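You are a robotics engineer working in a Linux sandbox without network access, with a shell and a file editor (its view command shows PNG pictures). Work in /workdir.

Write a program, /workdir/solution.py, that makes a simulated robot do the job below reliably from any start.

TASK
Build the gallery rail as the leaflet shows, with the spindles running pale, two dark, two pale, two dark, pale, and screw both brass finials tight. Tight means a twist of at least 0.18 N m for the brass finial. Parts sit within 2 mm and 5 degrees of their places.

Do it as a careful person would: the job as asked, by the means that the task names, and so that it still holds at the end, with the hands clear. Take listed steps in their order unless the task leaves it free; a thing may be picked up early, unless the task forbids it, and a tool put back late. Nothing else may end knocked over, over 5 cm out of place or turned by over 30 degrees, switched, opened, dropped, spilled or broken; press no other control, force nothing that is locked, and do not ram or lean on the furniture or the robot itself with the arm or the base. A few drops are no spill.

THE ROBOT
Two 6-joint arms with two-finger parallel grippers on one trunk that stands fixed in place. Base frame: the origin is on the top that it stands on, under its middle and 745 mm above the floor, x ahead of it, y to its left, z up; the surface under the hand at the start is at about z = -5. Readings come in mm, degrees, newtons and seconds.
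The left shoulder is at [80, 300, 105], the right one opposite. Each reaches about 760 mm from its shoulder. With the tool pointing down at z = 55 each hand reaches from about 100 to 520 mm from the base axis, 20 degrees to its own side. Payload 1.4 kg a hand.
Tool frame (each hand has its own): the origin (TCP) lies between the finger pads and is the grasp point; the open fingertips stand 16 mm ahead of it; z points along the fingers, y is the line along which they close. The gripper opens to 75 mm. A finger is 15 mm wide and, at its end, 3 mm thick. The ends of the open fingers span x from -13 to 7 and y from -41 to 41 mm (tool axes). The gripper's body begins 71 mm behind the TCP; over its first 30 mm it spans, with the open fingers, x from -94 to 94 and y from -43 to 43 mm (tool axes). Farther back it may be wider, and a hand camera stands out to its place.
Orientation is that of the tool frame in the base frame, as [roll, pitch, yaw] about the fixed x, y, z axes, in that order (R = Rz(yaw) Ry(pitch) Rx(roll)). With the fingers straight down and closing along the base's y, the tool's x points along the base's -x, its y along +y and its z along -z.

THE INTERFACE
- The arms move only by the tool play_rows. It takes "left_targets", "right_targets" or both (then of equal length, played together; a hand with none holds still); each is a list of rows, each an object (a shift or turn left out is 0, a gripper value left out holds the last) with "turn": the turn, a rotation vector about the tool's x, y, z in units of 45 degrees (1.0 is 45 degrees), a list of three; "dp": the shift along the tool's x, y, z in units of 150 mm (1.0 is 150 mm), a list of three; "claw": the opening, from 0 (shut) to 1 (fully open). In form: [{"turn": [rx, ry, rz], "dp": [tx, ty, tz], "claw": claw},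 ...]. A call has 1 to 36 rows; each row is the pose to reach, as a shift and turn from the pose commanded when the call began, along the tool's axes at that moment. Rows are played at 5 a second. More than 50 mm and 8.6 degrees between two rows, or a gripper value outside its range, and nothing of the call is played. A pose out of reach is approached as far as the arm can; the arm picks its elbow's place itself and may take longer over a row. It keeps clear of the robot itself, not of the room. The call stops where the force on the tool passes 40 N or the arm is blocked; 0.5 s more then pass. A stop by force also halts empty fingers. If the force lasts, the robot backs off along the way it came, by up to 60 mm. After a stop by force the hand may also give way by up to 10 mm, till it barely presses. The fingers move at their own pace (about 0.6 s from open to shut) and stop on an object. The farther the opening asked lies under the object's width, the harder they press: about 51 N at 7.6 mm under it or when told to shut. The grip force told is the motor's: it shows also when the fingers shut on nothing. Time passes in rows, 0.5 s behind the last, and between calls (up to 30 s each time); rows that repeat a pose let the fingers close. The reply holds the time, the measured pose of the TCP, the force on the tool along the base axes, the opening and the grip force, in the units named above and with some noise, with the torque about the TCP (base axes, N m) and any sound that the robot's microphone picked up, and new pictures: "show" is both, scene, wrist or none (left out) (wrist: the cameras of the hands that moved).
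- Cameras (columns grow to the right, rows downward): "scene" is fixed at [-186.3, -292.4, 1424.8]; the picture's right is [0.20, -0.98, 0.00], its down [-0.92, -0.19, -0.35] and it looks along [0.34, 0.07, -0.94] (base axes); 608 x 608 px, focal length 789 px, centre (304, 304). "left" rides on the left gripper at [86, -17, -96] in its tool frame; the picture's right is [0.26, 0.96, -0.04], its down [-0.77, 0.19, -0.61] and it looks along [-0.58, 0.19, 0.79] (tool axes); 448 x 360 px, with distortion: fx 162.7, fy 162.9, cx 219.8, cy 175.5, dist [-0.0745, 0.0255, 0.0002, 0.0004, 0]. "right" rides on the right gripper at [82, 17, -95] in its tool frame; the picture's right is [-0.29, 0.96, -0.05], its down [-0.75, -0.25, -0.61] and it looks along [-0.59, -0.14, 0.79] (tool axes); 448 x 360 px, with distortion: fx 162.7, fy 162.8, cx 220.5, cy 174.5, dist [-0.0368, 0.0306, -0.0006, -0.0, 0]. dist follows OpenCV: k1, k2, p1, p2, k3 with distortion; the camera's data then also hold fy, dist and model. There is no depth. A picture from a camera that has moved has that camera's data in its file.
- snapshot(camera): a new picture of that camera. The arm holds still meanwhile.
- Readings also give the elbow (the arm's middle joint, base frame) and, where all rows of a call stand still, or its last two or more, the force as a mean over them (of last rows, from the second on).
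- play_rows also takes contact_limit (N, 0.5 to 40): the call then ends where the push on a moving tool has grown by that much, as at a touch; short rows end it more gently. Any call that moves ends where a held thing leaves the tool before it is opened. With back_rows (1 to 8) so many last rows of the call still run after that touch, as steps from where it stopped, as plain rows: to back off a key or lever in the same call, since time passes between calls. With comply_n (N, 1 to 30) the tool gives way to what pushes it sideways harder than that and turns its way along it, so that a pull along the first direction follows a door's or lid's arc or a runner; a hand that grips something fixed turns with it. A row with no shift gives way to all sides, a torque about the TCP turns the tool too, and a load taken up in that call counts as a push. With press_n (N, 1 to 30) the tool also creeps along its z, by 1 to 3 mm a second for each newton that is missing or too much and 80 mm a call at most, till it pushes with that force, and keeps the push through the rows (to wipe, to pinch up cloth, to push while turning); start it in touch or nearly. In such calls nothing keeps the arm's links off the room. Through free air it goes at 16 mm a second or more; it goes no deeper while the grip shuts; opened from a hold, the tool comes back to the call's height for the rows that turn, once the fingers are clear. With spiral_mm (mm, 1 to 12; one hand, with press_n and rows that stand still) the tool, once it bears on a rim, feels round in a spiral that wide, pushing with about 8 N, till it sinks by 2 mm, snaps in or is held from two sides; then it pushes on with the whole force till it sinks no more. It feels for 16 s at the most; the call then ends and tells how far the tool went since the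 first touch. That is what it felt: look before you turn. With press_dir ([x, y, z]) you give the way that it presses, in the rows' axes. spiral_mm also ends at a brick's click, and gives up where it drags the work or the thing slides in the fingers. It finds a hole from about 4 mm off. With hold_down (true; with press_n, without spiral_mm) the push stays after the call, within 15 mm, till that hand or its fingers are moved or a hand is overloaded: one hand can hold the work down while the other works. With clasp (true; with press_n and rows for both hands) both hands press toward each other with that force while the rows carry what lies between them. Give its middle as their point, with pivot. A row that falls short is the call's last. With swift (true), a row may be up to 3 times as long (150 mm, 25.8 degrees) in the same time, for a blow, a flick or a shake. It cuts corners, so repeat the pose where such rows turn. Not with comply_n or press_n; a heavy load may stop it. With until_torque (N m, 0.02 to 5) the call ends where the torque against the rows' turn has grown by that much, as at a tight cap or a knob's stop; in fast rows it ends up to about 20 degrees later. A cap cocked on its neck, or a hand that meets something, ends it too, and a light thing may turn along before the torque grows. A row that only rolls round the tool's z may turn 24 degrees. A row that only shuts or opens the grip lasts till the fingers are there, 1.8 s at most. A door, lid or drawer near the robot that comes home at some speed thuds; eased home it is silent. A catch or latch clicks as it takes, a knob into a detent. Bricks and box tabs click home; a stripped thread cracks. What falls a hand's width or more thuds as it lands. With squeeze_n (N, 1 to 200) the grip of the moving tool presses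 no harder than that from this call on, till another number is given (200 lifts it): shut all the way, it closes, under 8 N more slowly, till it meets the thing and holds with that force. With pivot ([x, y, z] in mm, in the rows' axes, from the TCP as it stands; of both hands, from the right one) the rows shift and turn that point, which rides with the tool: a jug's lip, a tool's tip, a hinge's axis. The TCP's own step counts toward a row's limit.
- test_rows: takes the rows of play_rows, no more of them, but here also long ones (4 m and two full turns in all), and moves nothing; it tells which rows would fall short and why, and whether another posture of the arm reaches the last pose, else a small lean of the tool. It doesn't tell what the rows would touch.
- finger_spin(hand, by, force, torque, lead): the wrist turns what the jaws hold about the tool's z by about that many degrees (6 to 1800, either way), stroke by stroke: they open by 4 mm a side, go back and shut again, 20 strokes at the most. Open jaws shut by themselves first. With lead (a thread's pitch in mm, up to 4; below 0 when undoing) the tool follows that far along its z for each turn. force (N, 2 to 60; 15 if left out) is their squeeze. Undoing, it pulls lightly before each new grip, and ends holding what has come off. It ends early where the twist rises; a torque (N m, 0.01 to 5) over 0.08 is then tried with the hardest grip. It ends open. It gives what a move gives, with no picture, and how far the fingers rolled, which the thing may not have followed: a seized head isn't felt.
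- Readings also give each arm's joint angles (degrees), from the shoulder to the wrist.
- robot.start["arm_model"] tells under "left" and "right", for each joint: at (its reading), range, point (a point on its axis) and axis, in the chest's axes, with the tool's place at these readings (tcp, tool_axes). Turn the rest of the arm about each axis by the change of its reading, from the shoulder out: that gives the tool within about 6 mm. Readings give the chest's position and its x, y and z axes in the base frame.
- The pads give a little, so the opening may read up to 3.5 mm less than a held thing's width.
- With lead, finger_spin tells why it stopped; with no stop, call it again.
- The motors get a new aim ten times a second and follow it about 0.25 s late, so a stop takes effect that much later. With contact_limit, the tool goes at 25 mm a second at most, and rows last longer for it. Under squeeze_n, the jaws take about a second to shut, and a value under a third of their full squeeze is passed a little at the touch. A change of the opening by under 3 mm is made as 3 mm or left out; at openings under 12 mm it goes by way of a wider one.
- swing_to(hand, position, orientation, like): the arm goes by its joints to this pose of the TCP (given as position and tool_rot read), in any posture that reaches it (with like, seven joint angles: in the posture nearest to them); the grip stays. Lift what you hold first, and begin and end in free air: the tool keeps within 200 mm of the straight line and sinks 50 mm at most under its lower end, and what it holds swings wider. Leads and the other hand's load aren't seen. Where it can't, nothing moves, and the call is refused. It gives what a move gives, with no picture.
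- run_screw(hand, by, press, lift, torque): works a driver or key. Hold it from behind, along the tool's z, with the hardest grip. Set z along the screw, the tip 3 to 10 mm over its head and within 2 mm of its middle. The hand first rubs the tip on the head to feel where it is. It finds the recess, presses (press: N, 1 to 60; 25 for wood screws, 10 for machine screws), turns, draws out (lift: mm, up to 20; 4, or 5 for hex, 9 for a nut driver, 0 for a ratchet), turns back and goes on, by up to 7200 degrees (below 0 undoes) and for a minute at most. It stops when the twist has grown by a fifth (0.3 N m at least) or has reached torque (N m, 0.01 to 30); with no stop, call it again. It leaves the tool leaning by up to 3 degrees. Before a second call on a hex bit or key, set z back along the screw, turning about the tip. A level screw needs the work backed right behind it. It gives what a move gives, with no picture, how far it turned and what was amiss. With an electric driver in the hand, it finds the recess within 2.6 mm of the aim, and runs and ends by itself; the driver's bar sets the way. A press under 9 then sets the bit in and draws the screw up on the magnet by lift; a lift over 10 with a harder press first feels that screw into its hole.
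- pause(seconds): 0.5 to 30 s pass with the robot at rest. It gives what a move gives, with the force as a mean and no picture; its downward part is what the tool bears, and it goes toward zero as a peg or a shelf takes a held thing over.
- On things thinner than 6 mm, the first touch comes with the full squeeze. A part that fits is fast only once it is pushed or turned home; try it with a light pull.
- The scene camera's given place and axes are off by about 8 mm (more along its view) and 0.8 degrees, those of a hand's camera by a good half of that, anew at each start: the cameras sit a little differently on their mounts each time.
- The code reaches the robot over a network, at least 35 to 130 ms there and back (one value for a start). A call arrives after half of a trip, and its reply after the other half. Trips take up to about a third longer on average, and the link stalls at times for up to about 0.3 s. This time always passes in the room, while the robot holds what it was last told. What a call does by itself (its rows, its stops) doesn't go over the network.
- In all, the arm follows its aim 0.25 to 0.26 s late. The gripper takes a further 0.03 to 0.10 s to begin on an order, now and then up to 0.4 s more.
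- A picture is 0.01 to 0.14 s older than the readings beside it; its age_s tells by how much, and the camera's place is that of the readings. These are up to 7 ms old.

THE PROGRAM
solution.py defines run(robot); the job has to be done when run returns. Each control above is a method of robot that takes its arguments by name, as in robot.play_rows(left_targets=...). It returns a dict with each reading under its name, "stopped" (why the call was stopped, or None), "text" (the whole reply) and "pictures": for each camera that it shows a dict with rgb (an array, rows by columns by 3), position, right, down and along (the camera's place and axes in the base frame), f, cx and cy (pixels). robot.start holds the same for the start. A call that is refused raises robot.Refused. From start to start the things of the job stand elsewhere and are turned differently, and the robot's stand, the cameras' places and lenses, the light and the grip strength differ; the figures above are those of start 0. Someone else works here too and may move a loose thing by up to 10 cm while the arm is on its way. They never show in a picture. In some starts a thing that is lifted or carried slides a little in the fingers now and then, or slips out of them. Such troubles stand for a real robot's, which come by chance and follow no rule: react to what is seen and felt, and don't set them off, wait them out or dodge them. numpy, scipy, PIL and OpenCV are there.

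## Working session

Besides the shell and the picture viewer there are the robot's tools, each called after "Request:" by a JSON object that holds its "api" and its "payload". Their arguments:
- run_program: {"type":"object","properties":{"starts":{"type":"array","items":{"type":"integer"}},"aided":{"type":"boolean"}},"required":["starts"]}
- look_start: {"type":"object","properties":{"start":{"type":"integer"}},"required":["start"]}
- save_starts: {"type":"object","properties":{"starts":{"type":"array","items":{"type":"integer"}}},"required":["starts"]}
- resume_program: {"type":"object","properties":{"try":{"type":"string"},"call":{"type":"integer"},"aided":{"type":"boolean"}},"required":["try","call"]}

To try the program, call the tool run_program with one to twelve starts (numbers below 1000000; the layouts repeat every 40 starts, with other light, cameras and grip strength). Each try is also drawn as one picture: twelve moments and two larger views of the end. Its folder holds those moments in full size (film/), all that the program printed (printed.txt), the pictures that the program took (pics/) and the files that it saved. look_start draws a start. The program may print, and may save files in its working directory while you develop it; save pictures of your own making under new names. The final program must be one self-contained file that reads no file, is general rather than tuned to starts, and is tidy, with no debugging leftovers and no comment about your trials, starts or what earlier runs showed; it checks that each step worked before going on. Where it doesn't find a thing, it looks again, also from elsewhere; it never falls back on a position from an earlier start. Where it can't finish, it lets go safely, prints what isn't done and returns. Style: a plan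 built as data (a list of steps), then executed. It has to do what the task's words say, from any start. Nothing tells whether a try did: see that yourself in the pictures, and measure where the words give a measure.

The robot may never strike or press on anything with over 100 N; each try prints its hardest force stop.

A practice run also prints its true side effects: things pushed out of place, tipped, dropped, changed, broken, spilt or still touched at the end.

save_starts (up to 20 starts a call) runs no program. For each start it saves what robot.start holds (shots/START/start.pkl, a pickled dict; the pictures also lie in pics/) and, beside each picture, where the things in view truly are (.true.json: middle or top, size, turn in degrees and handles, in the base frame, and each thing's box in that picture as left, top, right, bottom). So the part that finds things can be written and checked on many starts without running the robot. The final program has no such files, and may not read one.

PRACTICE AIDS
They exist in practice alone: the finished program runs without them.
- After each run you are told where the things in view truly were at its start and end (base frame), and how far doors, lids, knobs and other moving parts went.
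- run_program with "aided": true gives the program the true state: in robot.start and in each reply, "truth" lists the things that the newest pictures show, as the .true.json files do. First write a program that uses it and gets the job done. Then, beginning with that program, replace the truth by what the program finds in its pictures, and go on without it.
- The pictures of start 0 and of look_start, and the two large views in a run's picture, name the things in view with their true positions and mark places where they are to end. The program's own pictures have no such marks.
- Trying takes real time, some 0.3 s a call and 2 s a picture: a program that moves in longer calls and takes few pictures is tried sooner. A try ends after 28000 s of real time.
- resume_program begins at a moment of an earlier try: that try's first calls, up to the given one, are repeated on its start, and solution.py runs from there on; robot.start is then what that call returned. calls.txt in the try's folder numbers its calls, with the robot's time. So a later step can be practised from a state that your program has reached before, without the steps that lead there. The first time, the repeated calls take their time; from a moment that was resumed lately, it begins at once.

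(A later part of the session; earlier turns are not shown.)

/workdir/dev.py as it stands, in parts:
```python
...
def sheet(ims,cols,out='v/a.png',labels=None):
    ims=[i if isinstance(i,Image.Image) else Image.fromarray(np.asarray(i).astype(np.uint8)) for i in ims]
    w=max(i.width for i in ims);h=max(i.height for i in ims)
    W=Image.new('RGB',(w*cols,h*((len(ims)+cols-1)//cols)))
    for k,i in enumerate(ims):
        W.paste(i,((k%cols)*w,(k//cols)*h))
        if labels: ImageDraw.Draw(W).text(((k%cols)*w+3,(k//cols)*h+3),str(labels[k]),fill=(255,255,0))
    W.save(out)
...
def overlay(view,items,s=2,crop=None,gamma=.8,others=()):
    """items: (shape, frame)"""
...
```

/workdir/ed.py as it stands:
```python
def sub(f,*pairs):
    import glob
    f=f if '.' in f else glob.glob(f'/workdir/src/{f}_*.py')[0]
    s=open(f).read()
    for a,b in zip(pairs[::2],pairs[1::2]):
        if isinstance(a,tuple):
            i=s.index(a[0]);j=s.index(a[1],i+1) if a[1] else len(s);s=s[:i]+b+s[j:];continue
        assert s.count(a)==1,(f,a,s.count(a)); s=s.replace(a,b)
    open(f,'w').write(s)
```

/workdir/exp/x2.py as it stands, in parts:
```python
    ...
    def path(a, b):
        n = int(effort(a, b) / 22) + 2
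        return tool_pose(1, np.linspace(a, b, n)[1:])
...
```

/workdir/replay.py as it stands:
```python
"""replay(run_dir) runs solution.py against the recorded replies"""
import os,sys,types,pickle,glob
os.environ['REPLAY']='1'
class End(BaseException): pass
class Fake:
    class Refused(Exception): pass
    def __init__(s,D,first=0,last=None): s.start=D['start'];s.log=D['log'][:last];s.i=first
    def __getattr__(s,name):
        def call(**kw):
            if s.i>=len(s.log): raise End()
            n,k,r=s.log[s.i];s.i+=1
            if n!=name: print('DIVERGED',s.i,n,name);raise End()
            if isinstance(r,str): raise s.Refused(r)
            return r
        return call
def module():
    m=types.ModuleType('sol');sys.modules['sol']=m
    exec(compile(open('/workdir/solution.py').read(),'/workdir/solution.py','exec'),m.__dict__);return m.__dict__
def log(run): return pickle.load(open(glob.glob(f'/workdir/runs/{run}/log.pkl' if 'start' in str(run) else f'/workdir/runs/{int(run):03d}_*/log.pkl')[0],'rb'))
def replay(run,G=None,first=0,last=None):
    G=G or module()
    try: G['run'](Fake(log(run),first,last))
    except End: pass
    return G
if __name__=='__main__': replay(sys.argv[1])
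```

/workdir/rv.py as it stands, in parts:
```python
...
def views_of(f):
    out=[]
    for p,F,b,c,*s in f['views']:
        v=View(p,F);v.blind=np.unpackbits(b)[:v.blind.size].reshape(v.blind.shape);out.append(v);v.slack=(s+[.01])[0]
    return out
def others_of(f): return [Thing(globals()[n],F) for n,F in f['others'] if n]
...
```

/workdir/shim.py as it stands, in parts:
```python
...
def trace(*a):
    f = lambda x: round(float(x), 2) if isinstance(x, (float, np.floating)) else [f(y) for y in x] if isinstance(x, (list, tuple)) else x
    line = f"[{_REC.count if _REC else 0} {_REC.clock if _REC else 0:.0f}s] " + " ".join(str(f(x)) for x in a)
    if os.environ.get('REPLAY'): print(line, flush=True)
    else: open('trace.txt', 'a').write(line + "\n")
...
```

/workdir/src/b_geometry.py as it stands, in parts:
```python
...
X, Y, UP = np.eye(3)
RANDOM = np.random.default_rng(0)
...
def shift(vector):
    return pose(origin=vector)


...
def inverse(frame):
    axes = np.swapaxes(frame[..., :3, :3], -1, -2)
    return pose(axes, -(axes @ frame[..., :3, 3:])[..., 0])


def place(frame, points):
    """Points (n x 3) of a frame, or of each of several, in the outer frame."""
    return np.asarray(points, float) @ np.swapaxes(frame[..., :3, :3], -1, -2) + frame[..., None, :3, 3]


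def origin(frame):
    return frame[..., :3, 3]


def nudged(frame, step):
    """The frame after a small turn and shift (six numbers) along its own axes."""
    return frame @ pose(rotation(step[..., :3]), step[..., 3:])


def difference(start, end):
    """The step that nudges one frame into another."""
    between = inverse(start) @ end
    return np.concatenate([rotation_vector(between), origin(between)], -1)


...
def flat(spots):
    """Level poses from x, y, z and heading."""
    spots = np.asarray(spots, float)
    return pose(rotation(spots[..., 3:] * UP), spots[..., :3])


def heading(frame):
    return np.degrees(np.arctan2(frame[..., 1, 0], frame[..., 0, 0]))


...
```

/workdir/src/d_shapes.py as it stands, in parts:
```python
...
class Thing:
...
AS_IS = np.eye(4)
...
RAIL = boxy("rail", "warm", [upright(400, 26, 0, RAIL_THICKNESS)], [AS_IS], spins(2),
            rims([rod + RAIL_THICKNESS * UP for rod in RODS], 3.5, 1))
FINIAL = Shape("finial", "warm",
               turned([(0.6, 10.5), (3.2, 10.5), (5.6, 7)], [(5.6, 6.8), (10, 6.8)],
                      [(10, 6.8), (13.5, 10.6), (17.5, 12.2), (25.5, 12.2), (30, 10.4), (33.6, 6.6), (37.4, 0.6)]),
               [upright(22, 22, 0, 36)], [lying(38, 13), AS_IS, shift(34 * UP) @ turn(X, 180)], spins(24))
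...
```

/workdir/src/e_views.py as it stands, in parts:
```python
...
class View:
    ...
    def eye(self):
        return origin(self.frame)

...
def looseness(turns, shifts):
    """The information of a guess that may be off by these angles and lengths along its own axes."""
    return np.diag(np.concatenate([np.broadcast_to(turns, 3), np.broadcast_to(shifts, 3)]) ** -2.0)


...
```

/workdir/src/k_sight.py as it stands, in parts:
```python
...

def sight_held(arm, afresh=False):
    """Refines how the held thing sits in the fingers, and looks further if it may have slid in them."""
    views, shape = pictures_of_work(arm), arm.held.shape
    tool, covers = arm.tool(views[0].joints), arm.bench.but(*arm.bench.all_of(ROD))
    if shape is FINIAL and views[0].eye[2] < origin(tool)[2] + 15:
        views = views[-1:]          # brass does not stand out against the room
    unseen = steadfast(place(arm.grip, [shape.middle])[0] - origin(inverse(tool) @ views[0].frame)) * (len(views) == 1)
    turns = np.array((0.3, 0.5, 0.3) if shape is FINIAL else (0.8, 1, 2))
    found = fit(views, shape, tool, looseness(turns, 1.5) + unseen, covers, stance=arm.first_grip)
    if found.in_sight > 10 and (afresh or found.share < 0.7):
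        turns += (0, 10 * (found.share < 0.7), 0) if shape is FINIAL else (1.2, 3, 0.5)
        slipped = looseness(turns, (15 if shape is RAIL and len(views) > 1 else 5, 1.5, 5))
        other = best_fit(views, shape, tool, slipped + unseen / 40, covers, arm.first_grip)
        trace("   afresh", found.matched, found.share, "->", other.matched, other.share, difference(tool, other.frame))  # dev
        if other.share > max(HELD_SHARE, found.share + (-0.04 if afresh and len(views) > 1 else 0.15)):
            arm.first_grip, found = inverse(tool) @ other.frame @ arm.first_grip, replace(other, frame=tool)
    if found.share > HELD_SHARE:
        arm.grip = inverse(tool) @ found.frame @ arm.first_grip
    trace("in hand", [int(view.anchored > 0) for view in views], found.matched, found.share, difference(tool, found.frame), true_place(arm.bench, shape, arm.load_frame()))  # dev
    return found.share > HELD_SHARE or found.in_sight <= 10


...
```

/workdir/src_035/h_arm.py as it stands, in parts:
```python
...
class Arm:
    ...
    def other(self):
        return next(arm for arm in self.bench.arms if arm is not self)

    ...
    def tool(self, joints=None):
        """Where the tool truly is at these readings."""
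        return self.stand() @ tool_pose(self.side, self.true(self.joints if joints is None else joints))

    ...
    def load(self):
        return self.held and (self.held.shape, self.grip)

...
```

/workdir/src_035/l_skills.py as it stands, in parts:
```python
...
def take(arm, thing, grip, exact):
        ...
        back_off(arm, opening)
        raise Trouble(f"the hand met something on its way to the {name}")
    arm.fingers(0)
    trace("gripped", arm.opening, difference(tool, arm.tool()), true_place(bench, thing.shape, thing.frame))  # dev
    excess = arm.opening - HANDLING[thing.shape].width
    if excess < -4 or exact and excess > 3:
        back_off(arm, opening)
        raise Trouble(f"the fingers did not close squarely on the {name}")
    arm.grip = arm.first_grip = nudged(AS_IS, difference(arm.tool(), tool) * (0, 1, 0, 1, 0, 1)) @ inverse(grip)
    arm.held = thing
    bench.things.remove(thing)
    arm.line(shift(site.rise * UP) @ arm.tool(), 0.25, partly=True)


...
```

View /workdir/runs/036_start5/film.png

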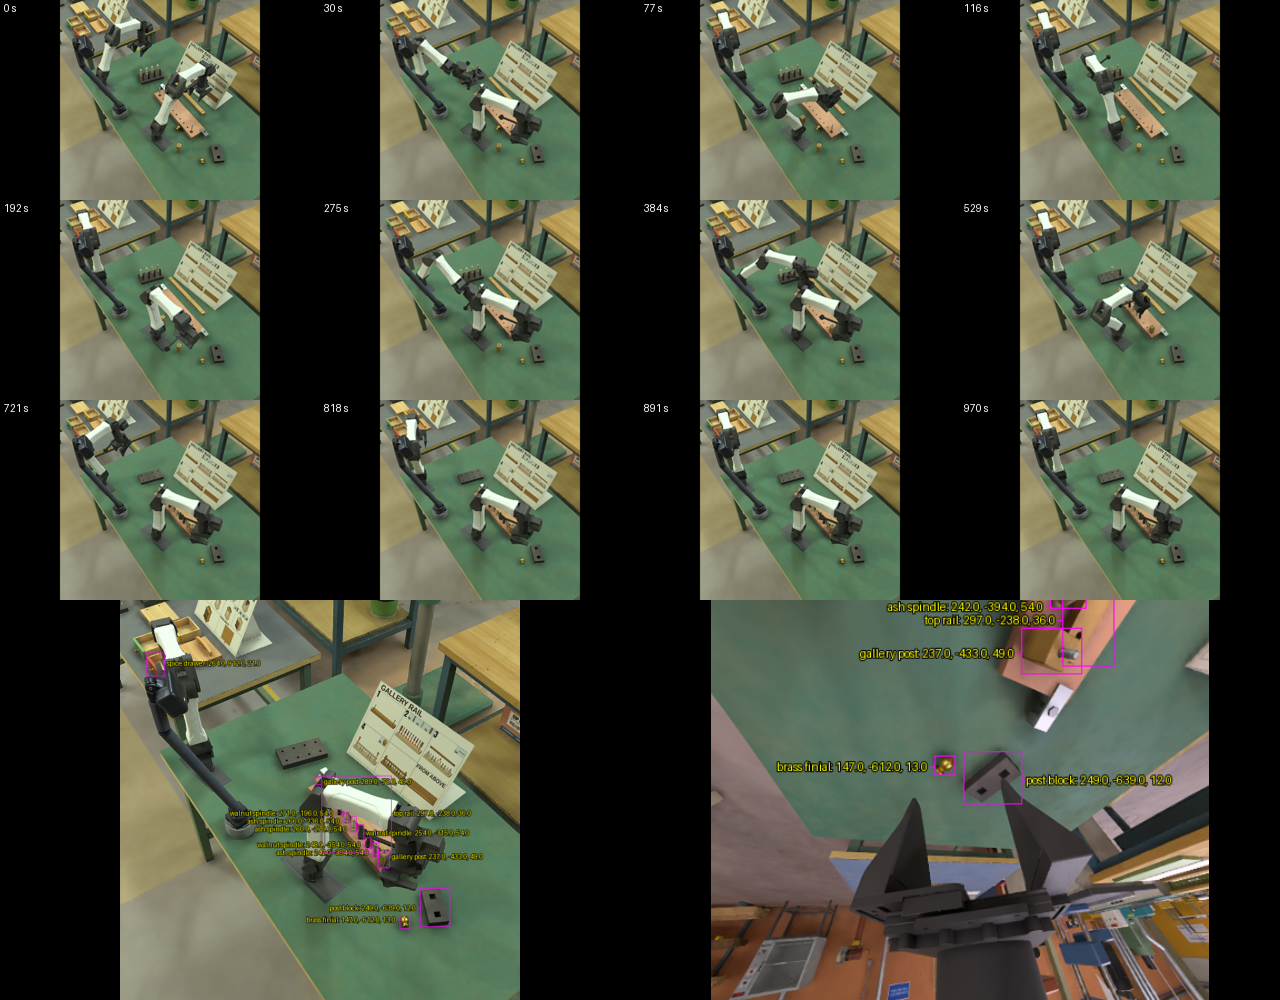

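```bash
cd /workdir && cat rv2.py st.py; ./tr 036_start29 380 477 "afresh|in hand|PECK|PRESS|seated. rail|watch|gripped|route" 150; python rv2.py 036_start5 RAIL 1.6 200 438 459
```

```text
"""rv2.py run shape scale half calls...: all views of the last fit of that shape at each call"""
from rv import *
A=sys.argv;F=replay.log(A[1])['fits'];ims=[];lab=[]
for c in map(int,A[5:]):
    f=[f for f in F if f['call']==c and f['shape']==A[2]][-1];sh=globals()[f['shape']];P=f['frame']@f['stance']
    for v in views_of(f):
        ims.append(overlay(v,[(sh,P),(BOARD_TOP,AS_IS)],float(A[3]),(place(P,[sh.middle])[0],int(A[4])) if int(A[4]) else None,others=others_of(f)));lab.append(f"{c} {f['matched']} {f['share']:.2f}")
sheet(ims,min(int(1500//ims[0].width),len(ims)),labels=lab)
"""from st import *; b=state('028_start3',78)"""
from dev import *
import replay,types,sys,time
G=replay.module();globals().update({k:v for k,v in G.items() if k!='__name__'})
class Stop(Exception): pass
class R:
    start=None
    class Refused(Exception): pass
    def __getattr__(s,n):
        def f(**k): raise Stop(n)
        return f
def state(run,n):
    G['_REC']=Recorder(R());return load_state(G['_REC'],f'/workdir/runs/{run}/state_{n}.pkl')[0]
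def views_at(b,run,first,last,D=None):
    """Views of the snapshots among those calls, as the present program would make them."""
    D=D or replay.log(run);out=[];n=0;keep=b.robot
    for name,k,r in D['log']:
        if isinstance(r,str): continue
        n+=1
        if name=='snapshot' and first<=n<=last:
            b.robot=types.SimpleNamespace(snapshot=lambda **k:r);G['_REC'].count=n;G['_REC'].truth=r.get('truth') or G['_REC'].truth
            if k['camera']=='scene': out.append(overview(b))
            else:
                a=b.arms[k['camera']=='right'];a.trim=np.zeros(6);out.append(a.look())
        elif name!='snapshot': b.reply=r
        if n>=last: break
    b.robot=keep
    return out
380 route rail 4.73 right 1 direct
389 gripped 25.5 [-0.1 -0.31 0.07 -0.6 0.3 -0.6] T[-6.2 -6. 0.9]0
393 watch 567 [-72.65 -164.97 42.4] [283.1 -11.3 93.5]
395 afresh 143 0.91 -> 142 0.9 [-6.01 0.0 1.4 -2.5 -1.1 1.2]
395 in hand [1, 1] 142 0.9 [0. 0. 0. 0. 0. 0.] T[-2.6 -7.1 0.3]1
398 in hand [1, 1] 112 0.71 [-2.07 0.3 0.5 1. -1.1 1.5] T[-2.9 -7.2 2.8]6
401 afresh 109 0.69 -> 133 0.88 [-4.5 0.2 0.9 10.1 -1.8 1.1]
401 in hand [1, 1] 133 0.88 [0. 0. 0. 0. 0. 0.] T[-12.4 -8. 3.9]8
404 in hand [1, 1] 128 0.79 [1.41 0.1 -0.5 -0.7 1.0 0.4] T[-11. -8.1 5.1]11
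407 in hand [1, 1] 136 0.86 [-2.33 -0.3 0.7 -2.0 -1.5 0.0] T[-10.7 -10. 3.9]10
410 in hand [0, 1] 123 0.79 [-1.44 0.7 0.7 -1.7 -1.7 0.2] T[-10.2 -9.9 3.1]13
413 in hand [0, 1] 137 0.85 [0.16 0.0 -0.6 -1.4 1.8 0.9] T[-10.4 -7.1 5.1]13
416 in hand [1, 1] 113 0.72 [0.04 0.3 0.1 -0.7 -0.2 -1.0] T[-12.2 -9.6 2.8]12
416 PECK 0 -6.83 [0.6, 2.3, 4.8]
420 afresh 150 0.94 -> 149 0.95 [-3.8 0.4 1.1 -2.3 -2.2 -1.3]
420 in hand [0, 1] 149 0.95 [0. 0. 0. 0. 0. 0.] T[-10.9 -10.6 2.1]11
423 in hand [0, 1] 140 0.89 [-1.48 0.3 0.1 1.8 0.2 3.8] T[-11. -9.4 5.7]14
426 afresh 98 0.62 -> 130 0.82 [-5.9 0.2 1.2 1.4 -1.3 3.4]
426 in hand [0, 1] 130 0.82 [0. 0. 0. 0. 0. 0.] T[-10.4 -10.1 5.6]16
429 in hand [0, 1] 129 0.82 [-0.21 -0.0 -0.6 0.4 1.8 0.6] T[-10.3 -9.4 6.3]20
432 in hand [0, 1] 134 0.85 [-0.06 -0.2 -0.8 0.3 2.1 1.0] T[-10.6 -8.6 6.5]21
435 in hand [0, 1] 139 0.87 [0.8 -0.44 -1.3 -0.2 3.4 0.4] T[-10.1 -8.7 7.]21
438 in hand [0, 1] 140 0.88 [-3.03 0.3 1.6 0.0 -3.7 1.] T[-10.8 -14.5 5.1]21
441 afresh 112 0.69 -> 128 0.77 [-3.4 0.7 0.2 -6.8 0.4 3.1]
441 in hand [0, 1] 112 0.69 [0.23 -0.1 -0.2 -1.3 0.3 -1.0] T[-9.6 -10.9 4.1]21
441 PECK 1 -5.84 [0.4, 2.5, 0.9]
443 watch 434 [1.54 -117.26 96.7] [279.9 -43.1 86.2]
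445 afresh 140 0.68 -> 150 0.73 [-0.8 -0.3 -0.1 -1.1 0.5 -1.5]
445 in hand [0, 1] 150 0.73 [0. 0. 0. 0. 0. 0.] T[-9.7 -10.5 4.4]20
448 afresh 122 0.6 -> 122 0.58 [-2.39 -0.7 -0.0 -13.1 1.1 0.8]
448 in hand [0, 1] 122 0.6 [-0.41 0.55 -0.2 -0.6 1.4 0.2] T[-9.5 -7.9 4.9]21
451 afresh 120 0.59 -> 119 0.57 [-0.6 -1.2 -0.5 -12.2 1.6 0.3]
451 in hand [0, 1] 120 0.59 [-0.85 0.0 -0.4 -0. 1.6 0.0] T[-9.9 -7.3 4.5]21
454 afresh 115 0.56 -> 141 0.67 [-2.1 0.4 0.8 -23.1 -1.2 5.2]
454 in hand [0, 1] 115 0.56 [-0.09 -0.2 -0.5 -0.7 1.4 0.0] T[-9. -8.3 4.7]22
457 afresh 115 0.57 -> 147 0.69 [-1.9 0.0 0.5 -23.2 -0.3 3.5]
457 in hand [0, 1] 115 0.57 [-0.12 0.7 -0.0 0.0 0.8 1.0] T[-9.4 -9.1 5.2]22
460 afresh 142 0.7 -> 145 0.68 [0.25 0.6 0.4 -14.6 -0.7 3.9]
460 in hand [0, 1] 142 0.7 [-0.57 1.35 0.9 -0.5 -1.3 0.6] T[-9.9 -11.4 3.7]22
463 afresh 122 0.59 -> 119 0.53 [0.4 -6.7 -3.3 -6.1 8.7 -15.0]
463 in hand [0, 1] 122 0.59 [0.07 -0.5 -0.2 0.0 0.4 -0.3] T[-9.2 -9.2 3.1]22
466 afresh 122 0.61 -> 124 0.61 [-0.3 -1.7 -0.3 -4.4 1.2 -5.1]
466 in hand [0, 1] 122 0.61 [-0.33 0.7 0.6 1.3 -1.4 1.1] T[-10.1 -11.6 4.9]23
466 PECK 2 -12.09 [-0.5, -1.4, 2.4]
469 afresh 108 0.59 -> 116 0.62 [-0.7 -0.4 0.0 -5.3 0.6 -4.1]
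469 in hand [0, 1] 108 0.59 [0.39 0.4 0.0 -1.5 0.2 -2.3] T[-8.5 -8.2 2.4]24
469 PRESS 12 16.34 [0.1, 1.1, -1.0]
472 afresh 110 0.6 -> 114 0.63 [1.79 3.4 -0.0 9.0 0.5 -4.2]
472 in hand [0, 1] 110 0.6 [0.24 2.38 -0.0 -2.7 0.3 -1.8] T[-8.1 -9. 2.4]24
472 PRESS 12 14.86 [-0.6, 1.1, -0.1]
476 seated? rail 25 0.1 0.61 14.31 14.8 T[-3.6 -8.7 16.3]24
```

View /workdir/v/a.png

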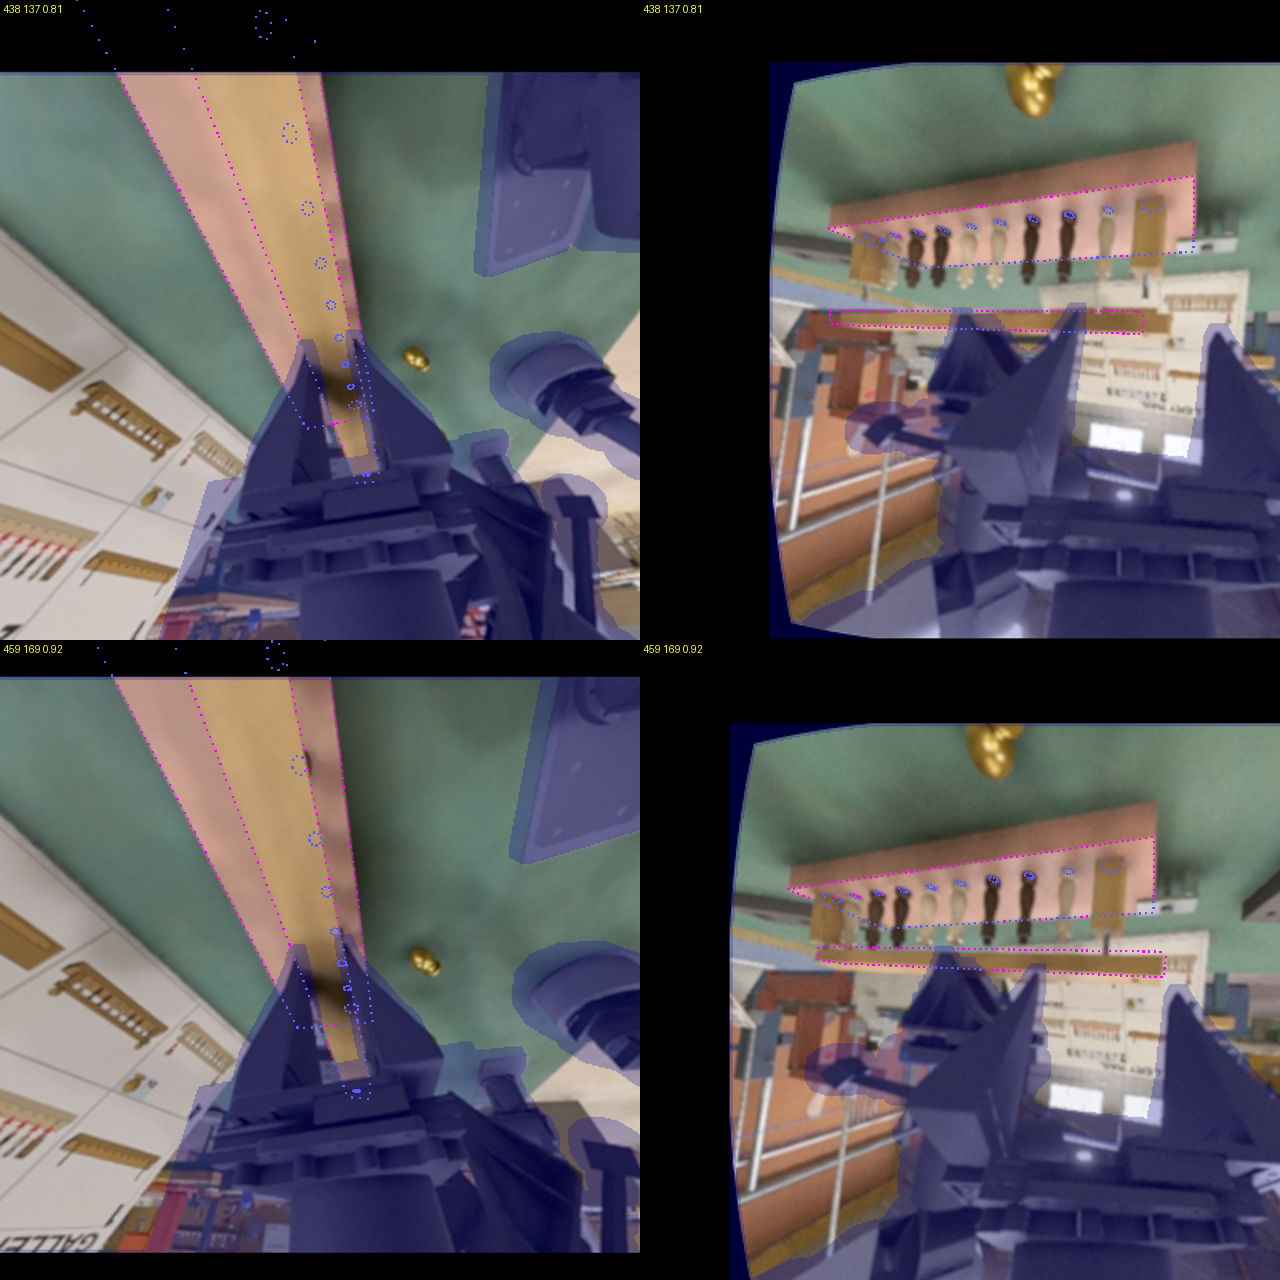

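```bash
cd /workdir && cat rv.py replay.py dev.py | head -120; ls runs | awk -F_ '{print $1}' | uniq -c | tail -12
```

```text
"""rv.py run first last [scale] [half] [shape] [view index]: draw the recorded fits between those calls"""
from dev import *
import replay,sys
globals().update({k:v for k,v in mods().items() if k!='__name__'})
def views_of(f):
    out=[]
    for p,F,b,c,*s in f['views']:
        v=View(p,F);v.blind=np.unpackbits(b)[:v.blind.size].reshape(v.blind.shape);out.append(v);v.slack=(s+[.01])[0]
    return out
def others_of(f): return [Thing(globals()[n],F) for n,F in f['others'] if n]
def refit(f,**k):
    a=dict(views=views_of(f),shape=globals()[f['shape']],guess=f['guess'],prior=f['prior'],others=others_of(f),reaches=f['reaches'],stance=f['stance']);a.update(k);return fit(**a)
if __name__=='__main__':
    A=sys.argv+['']*8
    run,a,b=A[1],int(A[2]),int(A[3]);s=float(A[4] or 3);half=int(A[5] or 70)
    ims=[];lab=[]
    for f in replay.log(run)['fits']:
        if a<=f['call']<=b and f['shape'] and (f['shape']==A[6] if A[6] else f['shape']!='BOARD_TOP'):
            sh=globals()[f['shape']];F=f['frame']@f['stance'];c=place(F,[sh.middle])[0]
            ims.append(overlay(views_of(f)[int(A[7] or -1)],[(sh,F),(BOARD_TOP,AS_IS)],s,(c,half) if half else None,others=others_of(f)));lab.append(f"{f['call']} {sh.name} {f['matched']} {f['share']:.2f}")
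    n=int(1500//ims[0].width);rows=max(1,int(1000//ims[0].height));k=max(1,-(-len(ims)//(rows*n)));sheet(ims[::k],min(n,len(ims)),labels=lab[::k])
"""replay(run_dir) runs solution.py against the recorded replies"""
import os,sys,types,pickle,glob
os.environ['REPLAY']='1'
class End(BaseException): pass
class Fake:
    class Refused(Exception): pass
    def __init__(s,D,first=0,last=None): s.start=D['start'];s.log=D['log'][:last];s.i=first
    def __getattr__(s,name):
        def call(**kw):
            if s.i>=len(s.log): raise End()
            n,k,r=s.log[s.i];s.i+=1
            if n!=name: print('DIVERGED',s.i,n,name);raise End()
            if isinstance(r,str): raise s.Refused(r)
            return r
        return call
def module():
    m=types.ModuleType('sol');sys.modules['sol']=m
    exec(compile(open('/workdir/solution.py').read(),'/workdir/solution.py','exec'),m.__dict__);return m.__dict__
def log(run): return pickle.load(open(glob.glob(f'/workdir/runs/{run}/log.pkl' if 'start' in str(run) else f'/workdir/runs/{int(run):03d}_*/log.pkl')[0],'rb'))
def replay(run,G=None,first=0,last=None):
    G=G or module()
    try: G['run'](Fake(log(run),first,last))
    except End: pass
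    return G
if __name__=='__main__': replay(sys.argv[1])
from PIL import Image,ImageDraw
import numpy as np,pickle
np.set_printoptions(suppress=True,linewidth=200,precision=2)
def sheet(ims,cols,out='v/a.png',labels=None):
    ims=[i if isinstance(i,Image.Image) else Image.fromarray(np.asarray(i).astype(np.uint8)) for i in ims]
    w=max(i.width for i in ims);h=max(i.height for i in ims)
    W=Image.new('RGB',(w*cols,h*((len(ims)+cols-1)//cols)))
    for k,i in enumerate(ims):
        W.paste(i,((k%cols)*w,(k//cols)*h))
        if labels: ImageDraw.Draw(W).text(((k%cols)*w+3,(k//cols)*h+3),str(labels[k]),fill=(255,255,0))
    W.save(out)
def zoom(rgb,box,s,gamma=1):
    a=(255*(np.asarray(rgb)/255.)**gamma).astype(np.uint8)
    i=Image.fromarray(a).crop(box);return i.resize((int(i.width*s),int(i.height*s)),Image.BICUBIC)
def load(*fs):
    g={}
    for f in fs: exec(open(f).read(),g)
    return g
def rect(c,F,ur,vr,s,step=20,gamma=.6):
    """picture on the plane z=0 of frame F; u to the right, v up"""
    u=np.arange(ur[0],ur[1],1/s);v=np.arange(vr[1],vr[0],-1/s);U,V=np.meshgrid(u,v)
    P=np.stack([U,V,0*U],-1)@F[:3,:3].T+F[:3,3]
    import cv2
    m=c.proj(P).astype(np.float32)
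    o=cv2.remap(c.rgb,m[...,0],m[...,1],cv2.INTER_CUBIC)
    im=Image.fromarray((255*(o/255.)**gamma).astype(np.uint8));d=ImageDraw.Draw(im)
    for a in range(int(np.ceil(ur[0]/step))*step,int(ur[1]),step):
        d.text(((a-ur[0])*s+2,0),str(a),fill=(255,255,0))
        for b in range(int(np.ceil(vr[0]/step))*step,int(vr[1]),step):
            x,y=(a-ur[0])*s,(vr[1]-b)*s;d.ellipse([x-1.2,y-1.2,x+1.2,y+1.2],fill=(255,0,0) if a and b else (0,255,255))
    for b in range(int(np.ceil(vr[0]/step))*step,int(vr[1]),step): d.text((0,(vr[1]-b)*s-5),str(b),fill=(255,255,0))
    return im
import glob as _g
def mods(upto='z'):
    import types,sys
    m=types.ModuleType('sol');sys.modules['sol']=m
    for f in sorted(_g.glob('/workdir/src/[a-z]_*.py')):
        if f.split('/')[-1][0]<=upto: exec(compile(open(f).read(),f,'exec'),m.__dict__)
    return m.__dict__
def overlay(view,items,s=2,crop=None,gamma=.8,others=()):
    """items: (shape, frame)"""
    import sys;G=sys.modules['sol'].__dict__
    a=np.clip(view.rgb,0,255).copy();a[view.blind>0]=a[view.blind>0]*.7+[0,0,40]
    im=Image.fromarray((255*(a/255.)**gamma).astype(np.uint8))
    if crop is not None:
        c=view.project(np.array(crop[0],float));box=(int(c[0]-crop[1]),int(c[1]-crop[1]),int(c[0]-crop[1])+2*crop[1],int(c[1]-crop[1])+2*crop[1]);im=im.crop(box);o=np.array(box[:2])
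    else: o=np.zeros(2)
    im=im.resize((int(im.width*s),int(im.height*s)),Image.BICUBIC);d=ImageDraw.Draw(im)
    for k,(sh,F) in enumerate(items):
        p,n=view.outline(sh,F)
        if sh.marks: p=np.vstack([p,view.rims(sh,F)[0]])
        P=G['place'](F,p);hid=view.hidden(P,others)
        for (x,y),h in zip((view.project(P)-o+.5)*s,hid): d.rectangle([x-.6,y-.6,x+.6,y+.6],fill=(90,90,255) if h else (255,0,255))
    return im
      1 025
      4 026
      1 027
      4 028
      1 029
      1 030
      1 031
      1 032
      8 033
     12 034
      6 035
      6 036
```

```bash
cd /workdir && cat > rails.py <<'E'
"""rail sightings while held: (run, call, fit record, nominal grip, true middle in the board frame, tilt, yaw)"""
from rv import *
import glob,os
def make():
    out=[]
    for d in sorted(glob.glob('runs/02[6-9]_*')+glob.glob('runs/03[0-46-9]_*')+glob.glob('runs/04*')):
        if not os.path.exists(d+'/log.pkl'): continue
        try: D=replay.log(d[5:])
        except Exception: continue
        L=[x for x in D['log'] if not isinstance(x[2],str)]
        fs=[f for f in D.get('fits',[]) if f['shape']=='RAIL' and len(f['views'])==2 and f['reaches']==(4,3,2,2) and abs(f['stance'][2,2]+1)<.3]
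        if not fs: continue
        first=int(open(d+'/trace.txt').readline()[1:].split()[0]); off=0 if first<30 else max(f['call'] for f in D['fits'])-max(i+1 for i,x in enumerate(L) if x[0]=='snapshot')
        base=D['start'];posts={}
        for f in fs[:8]:
            T=[e for v in f['views'] for e in L[v[3]-1-off][2].get('truth') or []]
            for e in T:
                if e['name']=='gallery post': posts[tuple(np.round(np.array(e['centre'])/60))]=np.array(e['centre'])
        if len(posts)!=2: print(d,'posts',len(posts));continue
        a,b=sorted(posts.values(),key=lambda p:-p[1]);B=flat([*((a+b)/2-21.5*UP),np.degrees(np.arctan2(*(b-a)[1::-1]))])
        for f in fs[:8]:
            T=[e for v in f['views'] for e in L[v[3]-1-off][2].get('truth') or [] if e['name']=='top rail']
            if T: out.append((d[5:],f['call'],f,fs[0]['stance'],place(inverse(B),[T[-1]['centre']])[0],T[-1]['tilt'],(T[-1]['yaw']-heading(B)+90)%180-90))
        del D,L
    pickle.dump(out,open('rails.pkl','wb'))
if __name__=='__main__':
    make()
    last=None
    for run,c,f,g,t,tilt,yaw in pickle.load(open('rails.pkl','rb')):
        if run!=last: print();print(run,c,'eye',(f['views'][1][1][:3,3]).round(),end=' ');last=run;print((t-place(f['guess']@g,[RAIL.middle])[0]).round(1),end=' x:')
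        print(round((t-place(f['guess']@g,[RAIL.middle])[0])[0],1),end=' ')
E
time python rails.py
```

```text
026_start0 340 eye [-193. -149.  184.] [-9.   0.6 -0.2] x:-9.0 -8.8 -9.4 -9.4 -9.4 -8.9 -9.0 -9.1 
026_start9 365 eye [-201. -130.  187.] [15.7  0.1  1.4] x:15.7 15.7 15.7 15.7 15.3 15.5 15.1 15.2 
028_start14 409 eye [ 232. -155.  171.] [-0.4 -0.6  0.8] x:-0.4 -0.3 -0.6 -0.7 -1.4 -1.1 
028_start21 354 eye [ 195. -163.  137.] [-2.  -0.3  1.2] x:-2.0 -1.7 -1.6 -1.8 -2.1 -1.8 -1.6 
028_start7 595 eye [-224. -118.  166.] [ 0.8  0.  -0.6] x:0.8 1.4 1.1 1.0 1.1 0.9 0.9 1.1 
033_start1 408 eye [-226.  -76.  216.] [-0.1  0.8  2.8] x:-0.1 0.5 -0.3 -0.4 -1.0 -0.2 -0.6 -0.6 
033_start17 408 eye [ 247. -161.  152.] [ 0.8 -0.2  1.1] x:0.8 -0.1 0.1 0.2 0.6 0.9 -0.1 0.6 
033_start3 412 eye [-195.   75.  218.] [-0.5  0.8 -0.7] x:-0.5 0.2 1.6 1.1 0.6 
033_start32 407 eye [-240. -172.  161.] [0.9 0.2 0.4] x:0.9 1.4 0.5 1.2 0.9 1.1 0.9 0.9 
033_start5 451 eye [-266. -128.  129.] [-1.9  3.1  1.8] x:-1.9 -0.3 -0.1 -0.6 -0.9 -1.1 -0.5 -0.4 
034_start0 364 eye [-177.  103.  210.] [ 0.4 -0.5  0.9] x:0.4 -0.1 0.2 0.4 -0.3 0.6 0.1 
034_start1 546 eye [-226.  -65.  215.] [-0.5  0.1  2.3] x:-0.5 -0.2 0.1 0.1 0.4 0.4 
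034_start16 363 eye [-247. -124.  192.] [-1.6  0.3  0.8] x:-1.6 -2.0 -2.0 -2.1 -2.0 -1.3 -1.1 -1.2 
034_start2 425 eye [-275.  111.  163.] [-1.   0.5 -0.3] x:-1.0 -1.2 -1.7 -1.5 -1.8 -1.1 
034_start20 405 eye [-240. -156.  173.] [ 1.9 -0.3 -0.3] x:1.9 2.5 2.0 1.5 2.8 2.3 2.9 2.2 
034_start21 397 eye [ 211. -161.  155.] [-1.  -0.3  1. ] x:-1.0 -1.3 -0.8 -0.8 -0.3 0.3 -0.2 -0.6 
034_start38 377 eye [-217. -108.  191.] [-0.8  0.1 -1.7] x:-0.8 -1.3 -1.5 -1.3 -0.9 -0.0 
036_start11 428 eye [ 192. -142.  126.] [ 0.6 -0.5  1.4] x:0.6 0.6 1.0 0.6 0.8 0.2 0.6 0.4 
036_start2 369 eye [-229.  147.  159.] [-1.1  0.4  0.2] x:-1.1 -1.2 -0.9 -0.8 
036_start29 395 eye [-245. -161.  133.] [-1.9 -0.   0. ] x:-1.9 -1.1 -1.8 -1.1 -2.1 -1.3 -1.5 -2.1 
036_start3 384 eye [-166.  109.  207.] [0.3 0.5 0.1] x:0.3 2.2 1.7 1.7 1.7 1.1 
036_start5 438 eye [-222. -193.  143.] [-2.1  0.3  0.4] x:-2.1 -1.2 -1.2 -1.9 -1.9 -1.5 -2.2 -2.1 
036_start8 377 eye [ 254. -140.  138.] [-2.5  0.6  1.5] x:-2.5 -2.8 -3.0 -2.9 -2.4 -2.5 
real	0m5.794s
user	0m3.075s
sys	0m1.816s
```

```bash
cd /workdir && cat > t20.py <<'E'
"""t20.py [slide]: sight_held on recorded rail sightings"""
from rv import *
import types,itertools
G=sys.modules['sol'].__dict__;G['trace']=lambda *a:0;G['true_place']=lambda *a:0
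slide=float((sys.argv+[0])[1]);E=[];quiet=len(sys.argv)>2
for run,cs in itertools.groupby(pickle.load(open('rails.pkl','rb')),lambda c:c[0]):
    if run<'028': continue
    cs=list(cs);g=cs[0][3]@shift(slide*X*RANDOM.choice([-1,1]));es=[]
    arm=types.SimpleNamespace(grip=g,first_grip=g,held=Thing(RAIL,AS_IS),load_frame=lambda:AS_IS)
    for k,(run,c,f,_,t,tilt,yaw) in enumerate(cs[:1 if slide else 5]):
        G['pictures_of_work']=lambda a:views_of(f);arm.tool=lambda j=None:f['guess'];arm.bench=types.SimpleNamespace(but=lambda *a:others_of(f),all_of=lambda *a:[])
        ok=sight_held(arm,k==0);F=f['guess']@arm.grip
        es.append([*(place(F,[RAIL.middle])[0]-t),np.degrees(np.arcsin(F[2,1])),(heading(F)-yaw+90)%180-90,*(origin(F)-t)[1:2]])
    es=np.array(es);E.append(es)
    if not quiet: print(run,es[0].round(1),es[-1].round(1))
E=np.vstack(E);print('rms',np.sqrt((E**2).mean(0)),'median',np.median(abs(E),0),'bad x',(abs(E[:,0])>3).sum(),len(E))
E
time python t20.py
```

```text
028_start14 [ 0.3  0.7 -0.   0.3 -0.2  0.7] [-0.1  0.8  0.   0.1  0.1  0.8]
028_start21 [ 0.3  0.5 -0.9 -0.2 -0.   0.5] [ 0.7  1.4 -1.  -0.2  0.2  1.4]
028_start7 [ 0.1 -0.5  1.2  0.   0.1 -0.5] [-0.2 -0.   1.4 -0.2  0.3  0. ]
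033_start1 [ 0.4 -0.1 -2.1  0.6 -0.   0. ] [ 1.   0.3 -1.6  0.3  0.3  0.3]
033_start17 [-0.2  1.4 -3.9  7.9  0.4  0.3] [-1.4  1.4 -2.3  0.5 -0.6  1.4]
033_start3 [ 0.1 -0.6  0.2  0.4  0.3 -0.6] [-0.1  0.9 -0.5  0.5  0.3  1. ]
033_start32 [-12.4   0.5  -4.8  11.8  -0.   -1.1] [-11.4   1.2  -6.2  13.4  -0.6  -0.6]
033_start5 [ 2.4 -3.4  2.9 -6.6  0.  -4.3] [-0.5 -0.8  0.  -4.4  0.6 -1.4]
034_start0 [ 0.3  0.3  0.8 -0.9  0.   0.4] [ 0.4  0.4  0.2 -0.1 -0.4  0.4]
034_start1 [ 0.6  0.5 -1.9  0.5  0.4  0.6] [-0.3  0.9 -1.7  0.4  0.2  0.9]
034_start16 [ 0.4  0.1  0.9 -0.  -0.4  0.1] [ 0.9  0.2  0.6 -0.9 -0.6  0.1]
034_start2 [ 0.8 -0.2  0.4  0.4 -0.2 -0.2] [ 1.7 -1.  -0.4  0.1  0.2 -1. ]
034_start20 [-0.3  0.2  0.6 -0.6 -0.1  0.3] [-1.2  0.7 -0.3  0.8  0.2  0.6]
034_start21 [ 9.7 -0.1 -0.4 -0.4 -0.2 -0.1] [ 5.4  0.  -0.8 -2.6 -0.3  0.4]
034_start38 [-0.6  0.   1.5 -0.1  0.6  0.1] [ 0.   0.6  3.6 -0.6  0.2  0.7]
036_start11 [ 0.2  1.5 -1.7 -5.2  0.1  0.8] [ 0.3  3.3 -2.6 -4.3  1.   2.7]
036_start2 [-0.5  0.1  0.5 -1.   0.  -0. ] [ 0.5  0.2 -0.6  1.   0.   0.4]
036_start29 [-0.9 -0.1 -0.8  6.4 -0.4 -1. ] [ 7.   2.6 -3.9  3.7 -0.1  2.1]
036_start3 [ 0.2 -0.4 -0.4 -0.9  0.1 -0.2] [-0.7 -0.2 -0.  -0.3 -0.1 -0.1]
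036_start5 [25.2  0.2 -2.3  4.5  0.2 -0.4] [26.2  1.3 -4.5 -0.1 -0.4  1.3]
036_start8 [34.5 -1.3 -2.2  6.6  0.2 -2.2] [35.  -1.6 -0.5  6.5  0.3 -2.5]
rms [10.05  0.94  2.1   3.91  0.33  1.06] median [0.62 0.46 0.82 0.48 0.23 0.48] bad x 23 104
real	0m26.364s
user	0m26.636s
sys	0m0.204s
```

```bash
cd /workdir && cp -r src src_036 && PYTHONPATH=/workdir python - <<'E'
from ed import sub
sub('k', """    turns = np.array((0.3, 0.5, 0.3) if shape is FINIAL else (0.8, 1, 2))
""", """    turns = np.array({FINIAL: (0.3, 0.5, 0.3), RAIL: (0.15, 1, 2)}.get(shape, (0.8, 1, 2)))
""",
"""        turns += (0, 10 * (found.share < 0.7), 0) if shape is FINIAL else (1.2, 3, 0.5)
        slipped = looseness(turns, (15 if shape is RAIL and len(views) > 1 else 5, 1.5, 5))
""", """        turns += {FINIAL: (0, 10 * (found.share < 0.7), 0), RAIL: (0, 3, 0)}.get(shape, (1.2, 3, 0.5))
        slipped = looseness(turns, (5, 1.5, 5))
""",
"""            arm.first_grip, found = inverse(tool) @ other.frame @ arm.first_grip, replace(other, frame=tool)
""", """            slip = slid(tool, other.frame)
            arm.first_grip, found = slip @ arm.first_grip, replace(other, frame=other.frame @ inverse(slip))
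""",
"""def sight_held(arm""", """def slid(tool, other):
    \"\"\"That part of the step between two tool poses which the shut fingers leave a thing free to make.\"\"\"
    return nudged(AS_IS, difference(tool, other) * (0, 1, 0, 1, 0, 1))


def sight_held(arm""")
sub('l', "nudged(AS_IS, difference(arm.tool(), tool) * (0, 1, 0, 1, 0, 1)) @ inverse(grip)", "slid(arm.tool(), tool) @ inverse(grip)")
E
(python t20.py; python t20.py 8 q) & (python t20.py 15 q); wait
```

```text
rms [11.14  1.09  1.62  0.41  0.36  1.12] median [6.87 0.39 0.79 0.3  0.23 0.41] bad x 12 21
028_start14 [ 0.3  0.7 -0.2 -0.3 -0.2  0.6] [-0.1  0.8 -0.  -0.1  0.1  0.8]
028_start21 [ 0.2  0.5 -0.8 -0.4 -0.   0.4] [ 0.7  1.4 -0.9  0.1  0.2  1.4]
028_start7 [-0.2 -0.8  1.3  0.2  0.1 -0.8] [-0.2 -0.1  1.4 -0.4  0.3 -0. ]
033_start1 [ 0.6  0.1 -2.4 -0.  -0.1  0.1] [ 1.   0.3 -1.8 -0.4  0.4  0.2]
033_start17 [-0.8  0.5 -0.2  0.1  0.4  0.5] [-0.9  1.  -0.2 -5.4 -0.4  1.8]
033_start3 [ 0.1 -0.7  0.1 -0.6  0.3 -0.8] [-0.1  0.9 -0.5 -0.4  0.2  0.9]
033_start32 [-0.2 -0.4 -0.1 -0.1  0.  -0.4] [-0.2  0.1 -0.6  0.5 -0.5 -0. ]
033_start5 [-1.  -2.8  3.8 -1.3 -0.3 -3. ] [-0.4  0.5  0.3 -1.   0.1  0.3]
034_start0 [ 0.3  0.3  0.5 -0.2  0.   0.3] [ 0.4  0.5  0.1  1.  -0.3  0.3]
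034_start1 [ 0.6  0.5 -2.2  0.3  0.4  0.6] [-0.7 -3.8 18.7 -0.  -1.2 -3.8]
034_start16 [ 0.6  0.4  0.8 -0.2 -0.5  0.3] [ 1.   0.3  0.4 -0.3 -0.6  0.3]
034_start2 [ 0.8 -0.2  0.2 -0.3 -0.2 -0.3] [ 1.8 -1.1 -0.6 -0.6  0.2 -1.1]
034_start20 [-0.4  0.5 -0.1  0.  -0.   0.5] [-1.1  0.7 -0.8  1.9  0.3  0.4]
034_start21 [ 9.5 -0.2 -0.5  0.4 -0.2 -0.2] [ 5.4  0.1 -1.  -2.1 -0.3  0.4]
034_start38 [-0.7 -0.1  1.6  0.4  0.6 -0.1] [-0.1  0.5  4.2 -0.1  0.3  0.5]
036_start11 [-0.1  1.2 -0.1 -0.2  0.2  1.2] [-0.2  1.1  0.2  3.5  0.6  1.6]
036_start2 [-0.4  0.1  0.4 -0.6  0.  -0. ] [ 0.5  0.5 -0.5  1.1  0.1  0.7]
036_start29 [-1.   0.3  0.6  0.4 -0.7  0.2] [-0.3  0.4  0.9 -9.7 -0.1  1.7]
036_start3 [ 0.  -0.4 -0.4  0.5  0.1 -0.4] [-0.8 -0.2 -0.1  1.5 -0.  -0.4]
036_start5 [-0.9 -0.1 -1.2 -0.   0.  -0.1] [-1.9  1.3 -3.  -5.5 -0.6  2. ]
036_start8 [ 1.5 -2.1 -1.   0.3  0.7 -2.1] [ 0.1 -0.5 -0.2 -0.   0.3 -0.5]
rms [1.76 0.8  2.16 2.59 0.37 0.92] median [0.52 0.46 0.57 0.54 0.27 0.41] bad x 6 104
rms [6.76 1.12 1.49 0.4  0.33 1.15] median [0.96 0.38 0.53 0.3  0.21 0.38] bad x 6 21
```

```bash
cd /workdir && cat > t21.py <<'E'
from rv import *
import itertools
ims=[];lab=[]
for run,cs in itertools.groupby(pickle.load(open('rails.pkl','rb')),lambda c:c[0]):
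    if run<'028': continue
    run,c,f,g,t,tilt,yaw=list(cs)[0];v=views_of(f)[1];F=f['guess']@g;F=shift(t-place(F,[RAIL.middle])[0])@F
    ims.append(overlay(v,[],1.7,(t+np.sign(v.eye[0])*175*X,62)));lab.append(run)
sheet(ims,7,labels=lab)
E
python t21.py
```

```text
(no output)
```

View /workdir/v/a.png

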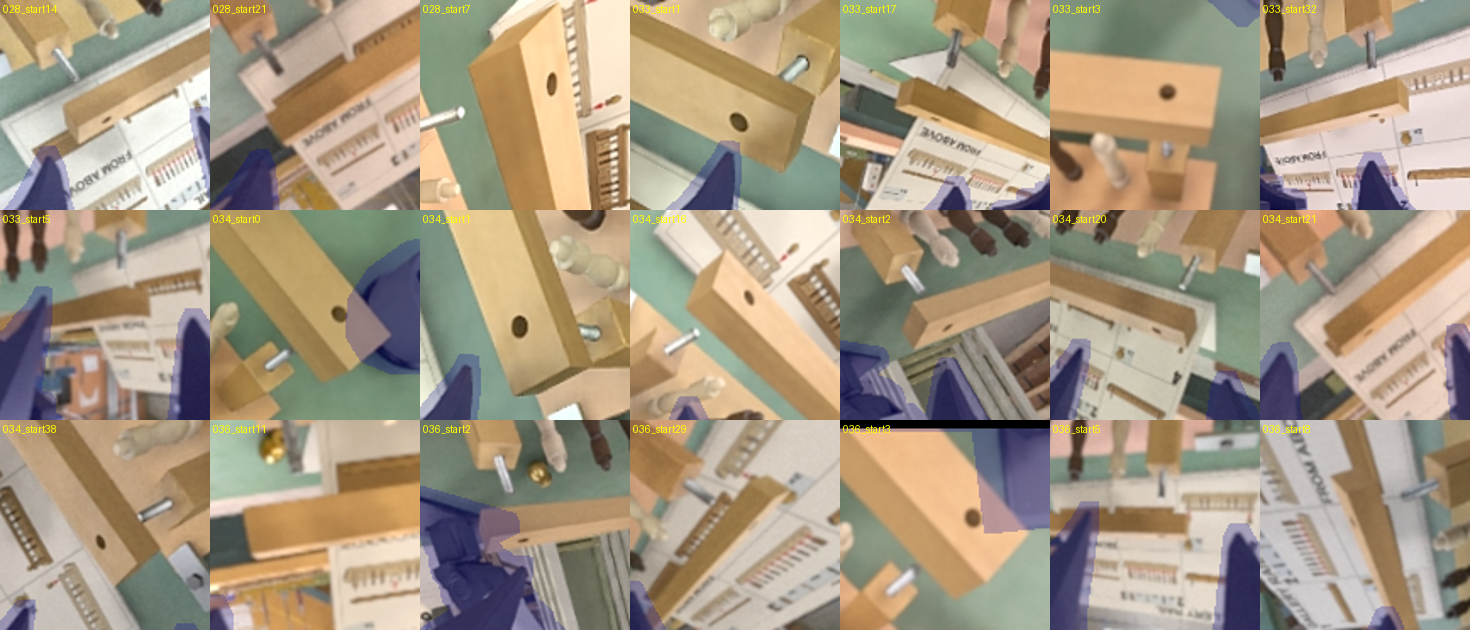

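```bash
cd /workdir && cat > t22.py <<'E'
from rv import *
import types,itertools
G=sys.modules['sol'].__dict__;G['trace']=print;G['true_place']=lambda *a:0
ims=[]
for run,cs in itertools.groupby(pickle.load(open('rails.pkl','rb')),lambda c:c[0]):
    if run!=sys.argv[1]: continue
    cs=list(cs);g=cs[0][3]
    arm=types.SimpleNamespace(grip=g,first_grip=g,held=Thing(RAIL,AS_IS),load_frame=lambda:AS_IS)
    for k,(run,c,f,_,t,tilt,yaw) in enumerate(cs[:5]):
        G['pictures_of_work']=lambda a:views_of(f);arm.tool=lambda j=None:f['guess'];arm.bench=types.SimpleNamespace(but=lambda *a:others_of(f),all_of=lambda *a:[])
        ok=sight_held(arm,k==0);F=f['guess']@arm.grip;print(c,place(F,[RAIL.middle])[0]-t)
    ims+=[overlay(v,[(RAIL,F)],1.6,None,others=others_of(f)) for v in views_of(f)]
sheet(ims,2)
E
python t22.py 034_start1
```

```text
   afresh 115 0.7419354838709677 -> 118 0.7564102564102564 [ 0.01 -0.17 -0.01  0.03 -0.62 -0.22]
in hand [0, 0] 118 0.7564102564102564 [ 0.01 -0.   -0.01 -0.   -0.62 -0.  ] 0
546 [ 0.55  0.51 -2.11]
in hand [0, 0] 110 0.7236842105263158 [ 0.02  0.14  0.06  0.38 -0.66 -0.11] 0
549 [ 0.61  0.81 -2.36]
   afresh 105 0.695364238410596 -> 105 0.695364238410596 [ 0.01  0.19  0.06  0.52 -0.69  0.03]
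in hand [0, 0] 105 0.695364238410596 [ 0.01  0.16  0.03  0.43 -0.7  -0.01] 0
552 [ 0.33  0.53 -1.5 ]
in hand [0, 0] 110 0.7284768211920529 [ 0.01  0.19  0.08  0.22 -0.71  0.01] 0
555 [ 0.19  0.79 -1.47]
   afresh 83 0.535483870967742 -> 100 0.6756756756756757 [ -0.     1.03   0.63   1.22  -1.34 -12.72]
in hand [0, 0] 83 0.535483870967742 [ 0.02  0.04 -0.01  0.17 -0.69 -0.36] 0
558 [-0.23  0.9  -2.  ]
```

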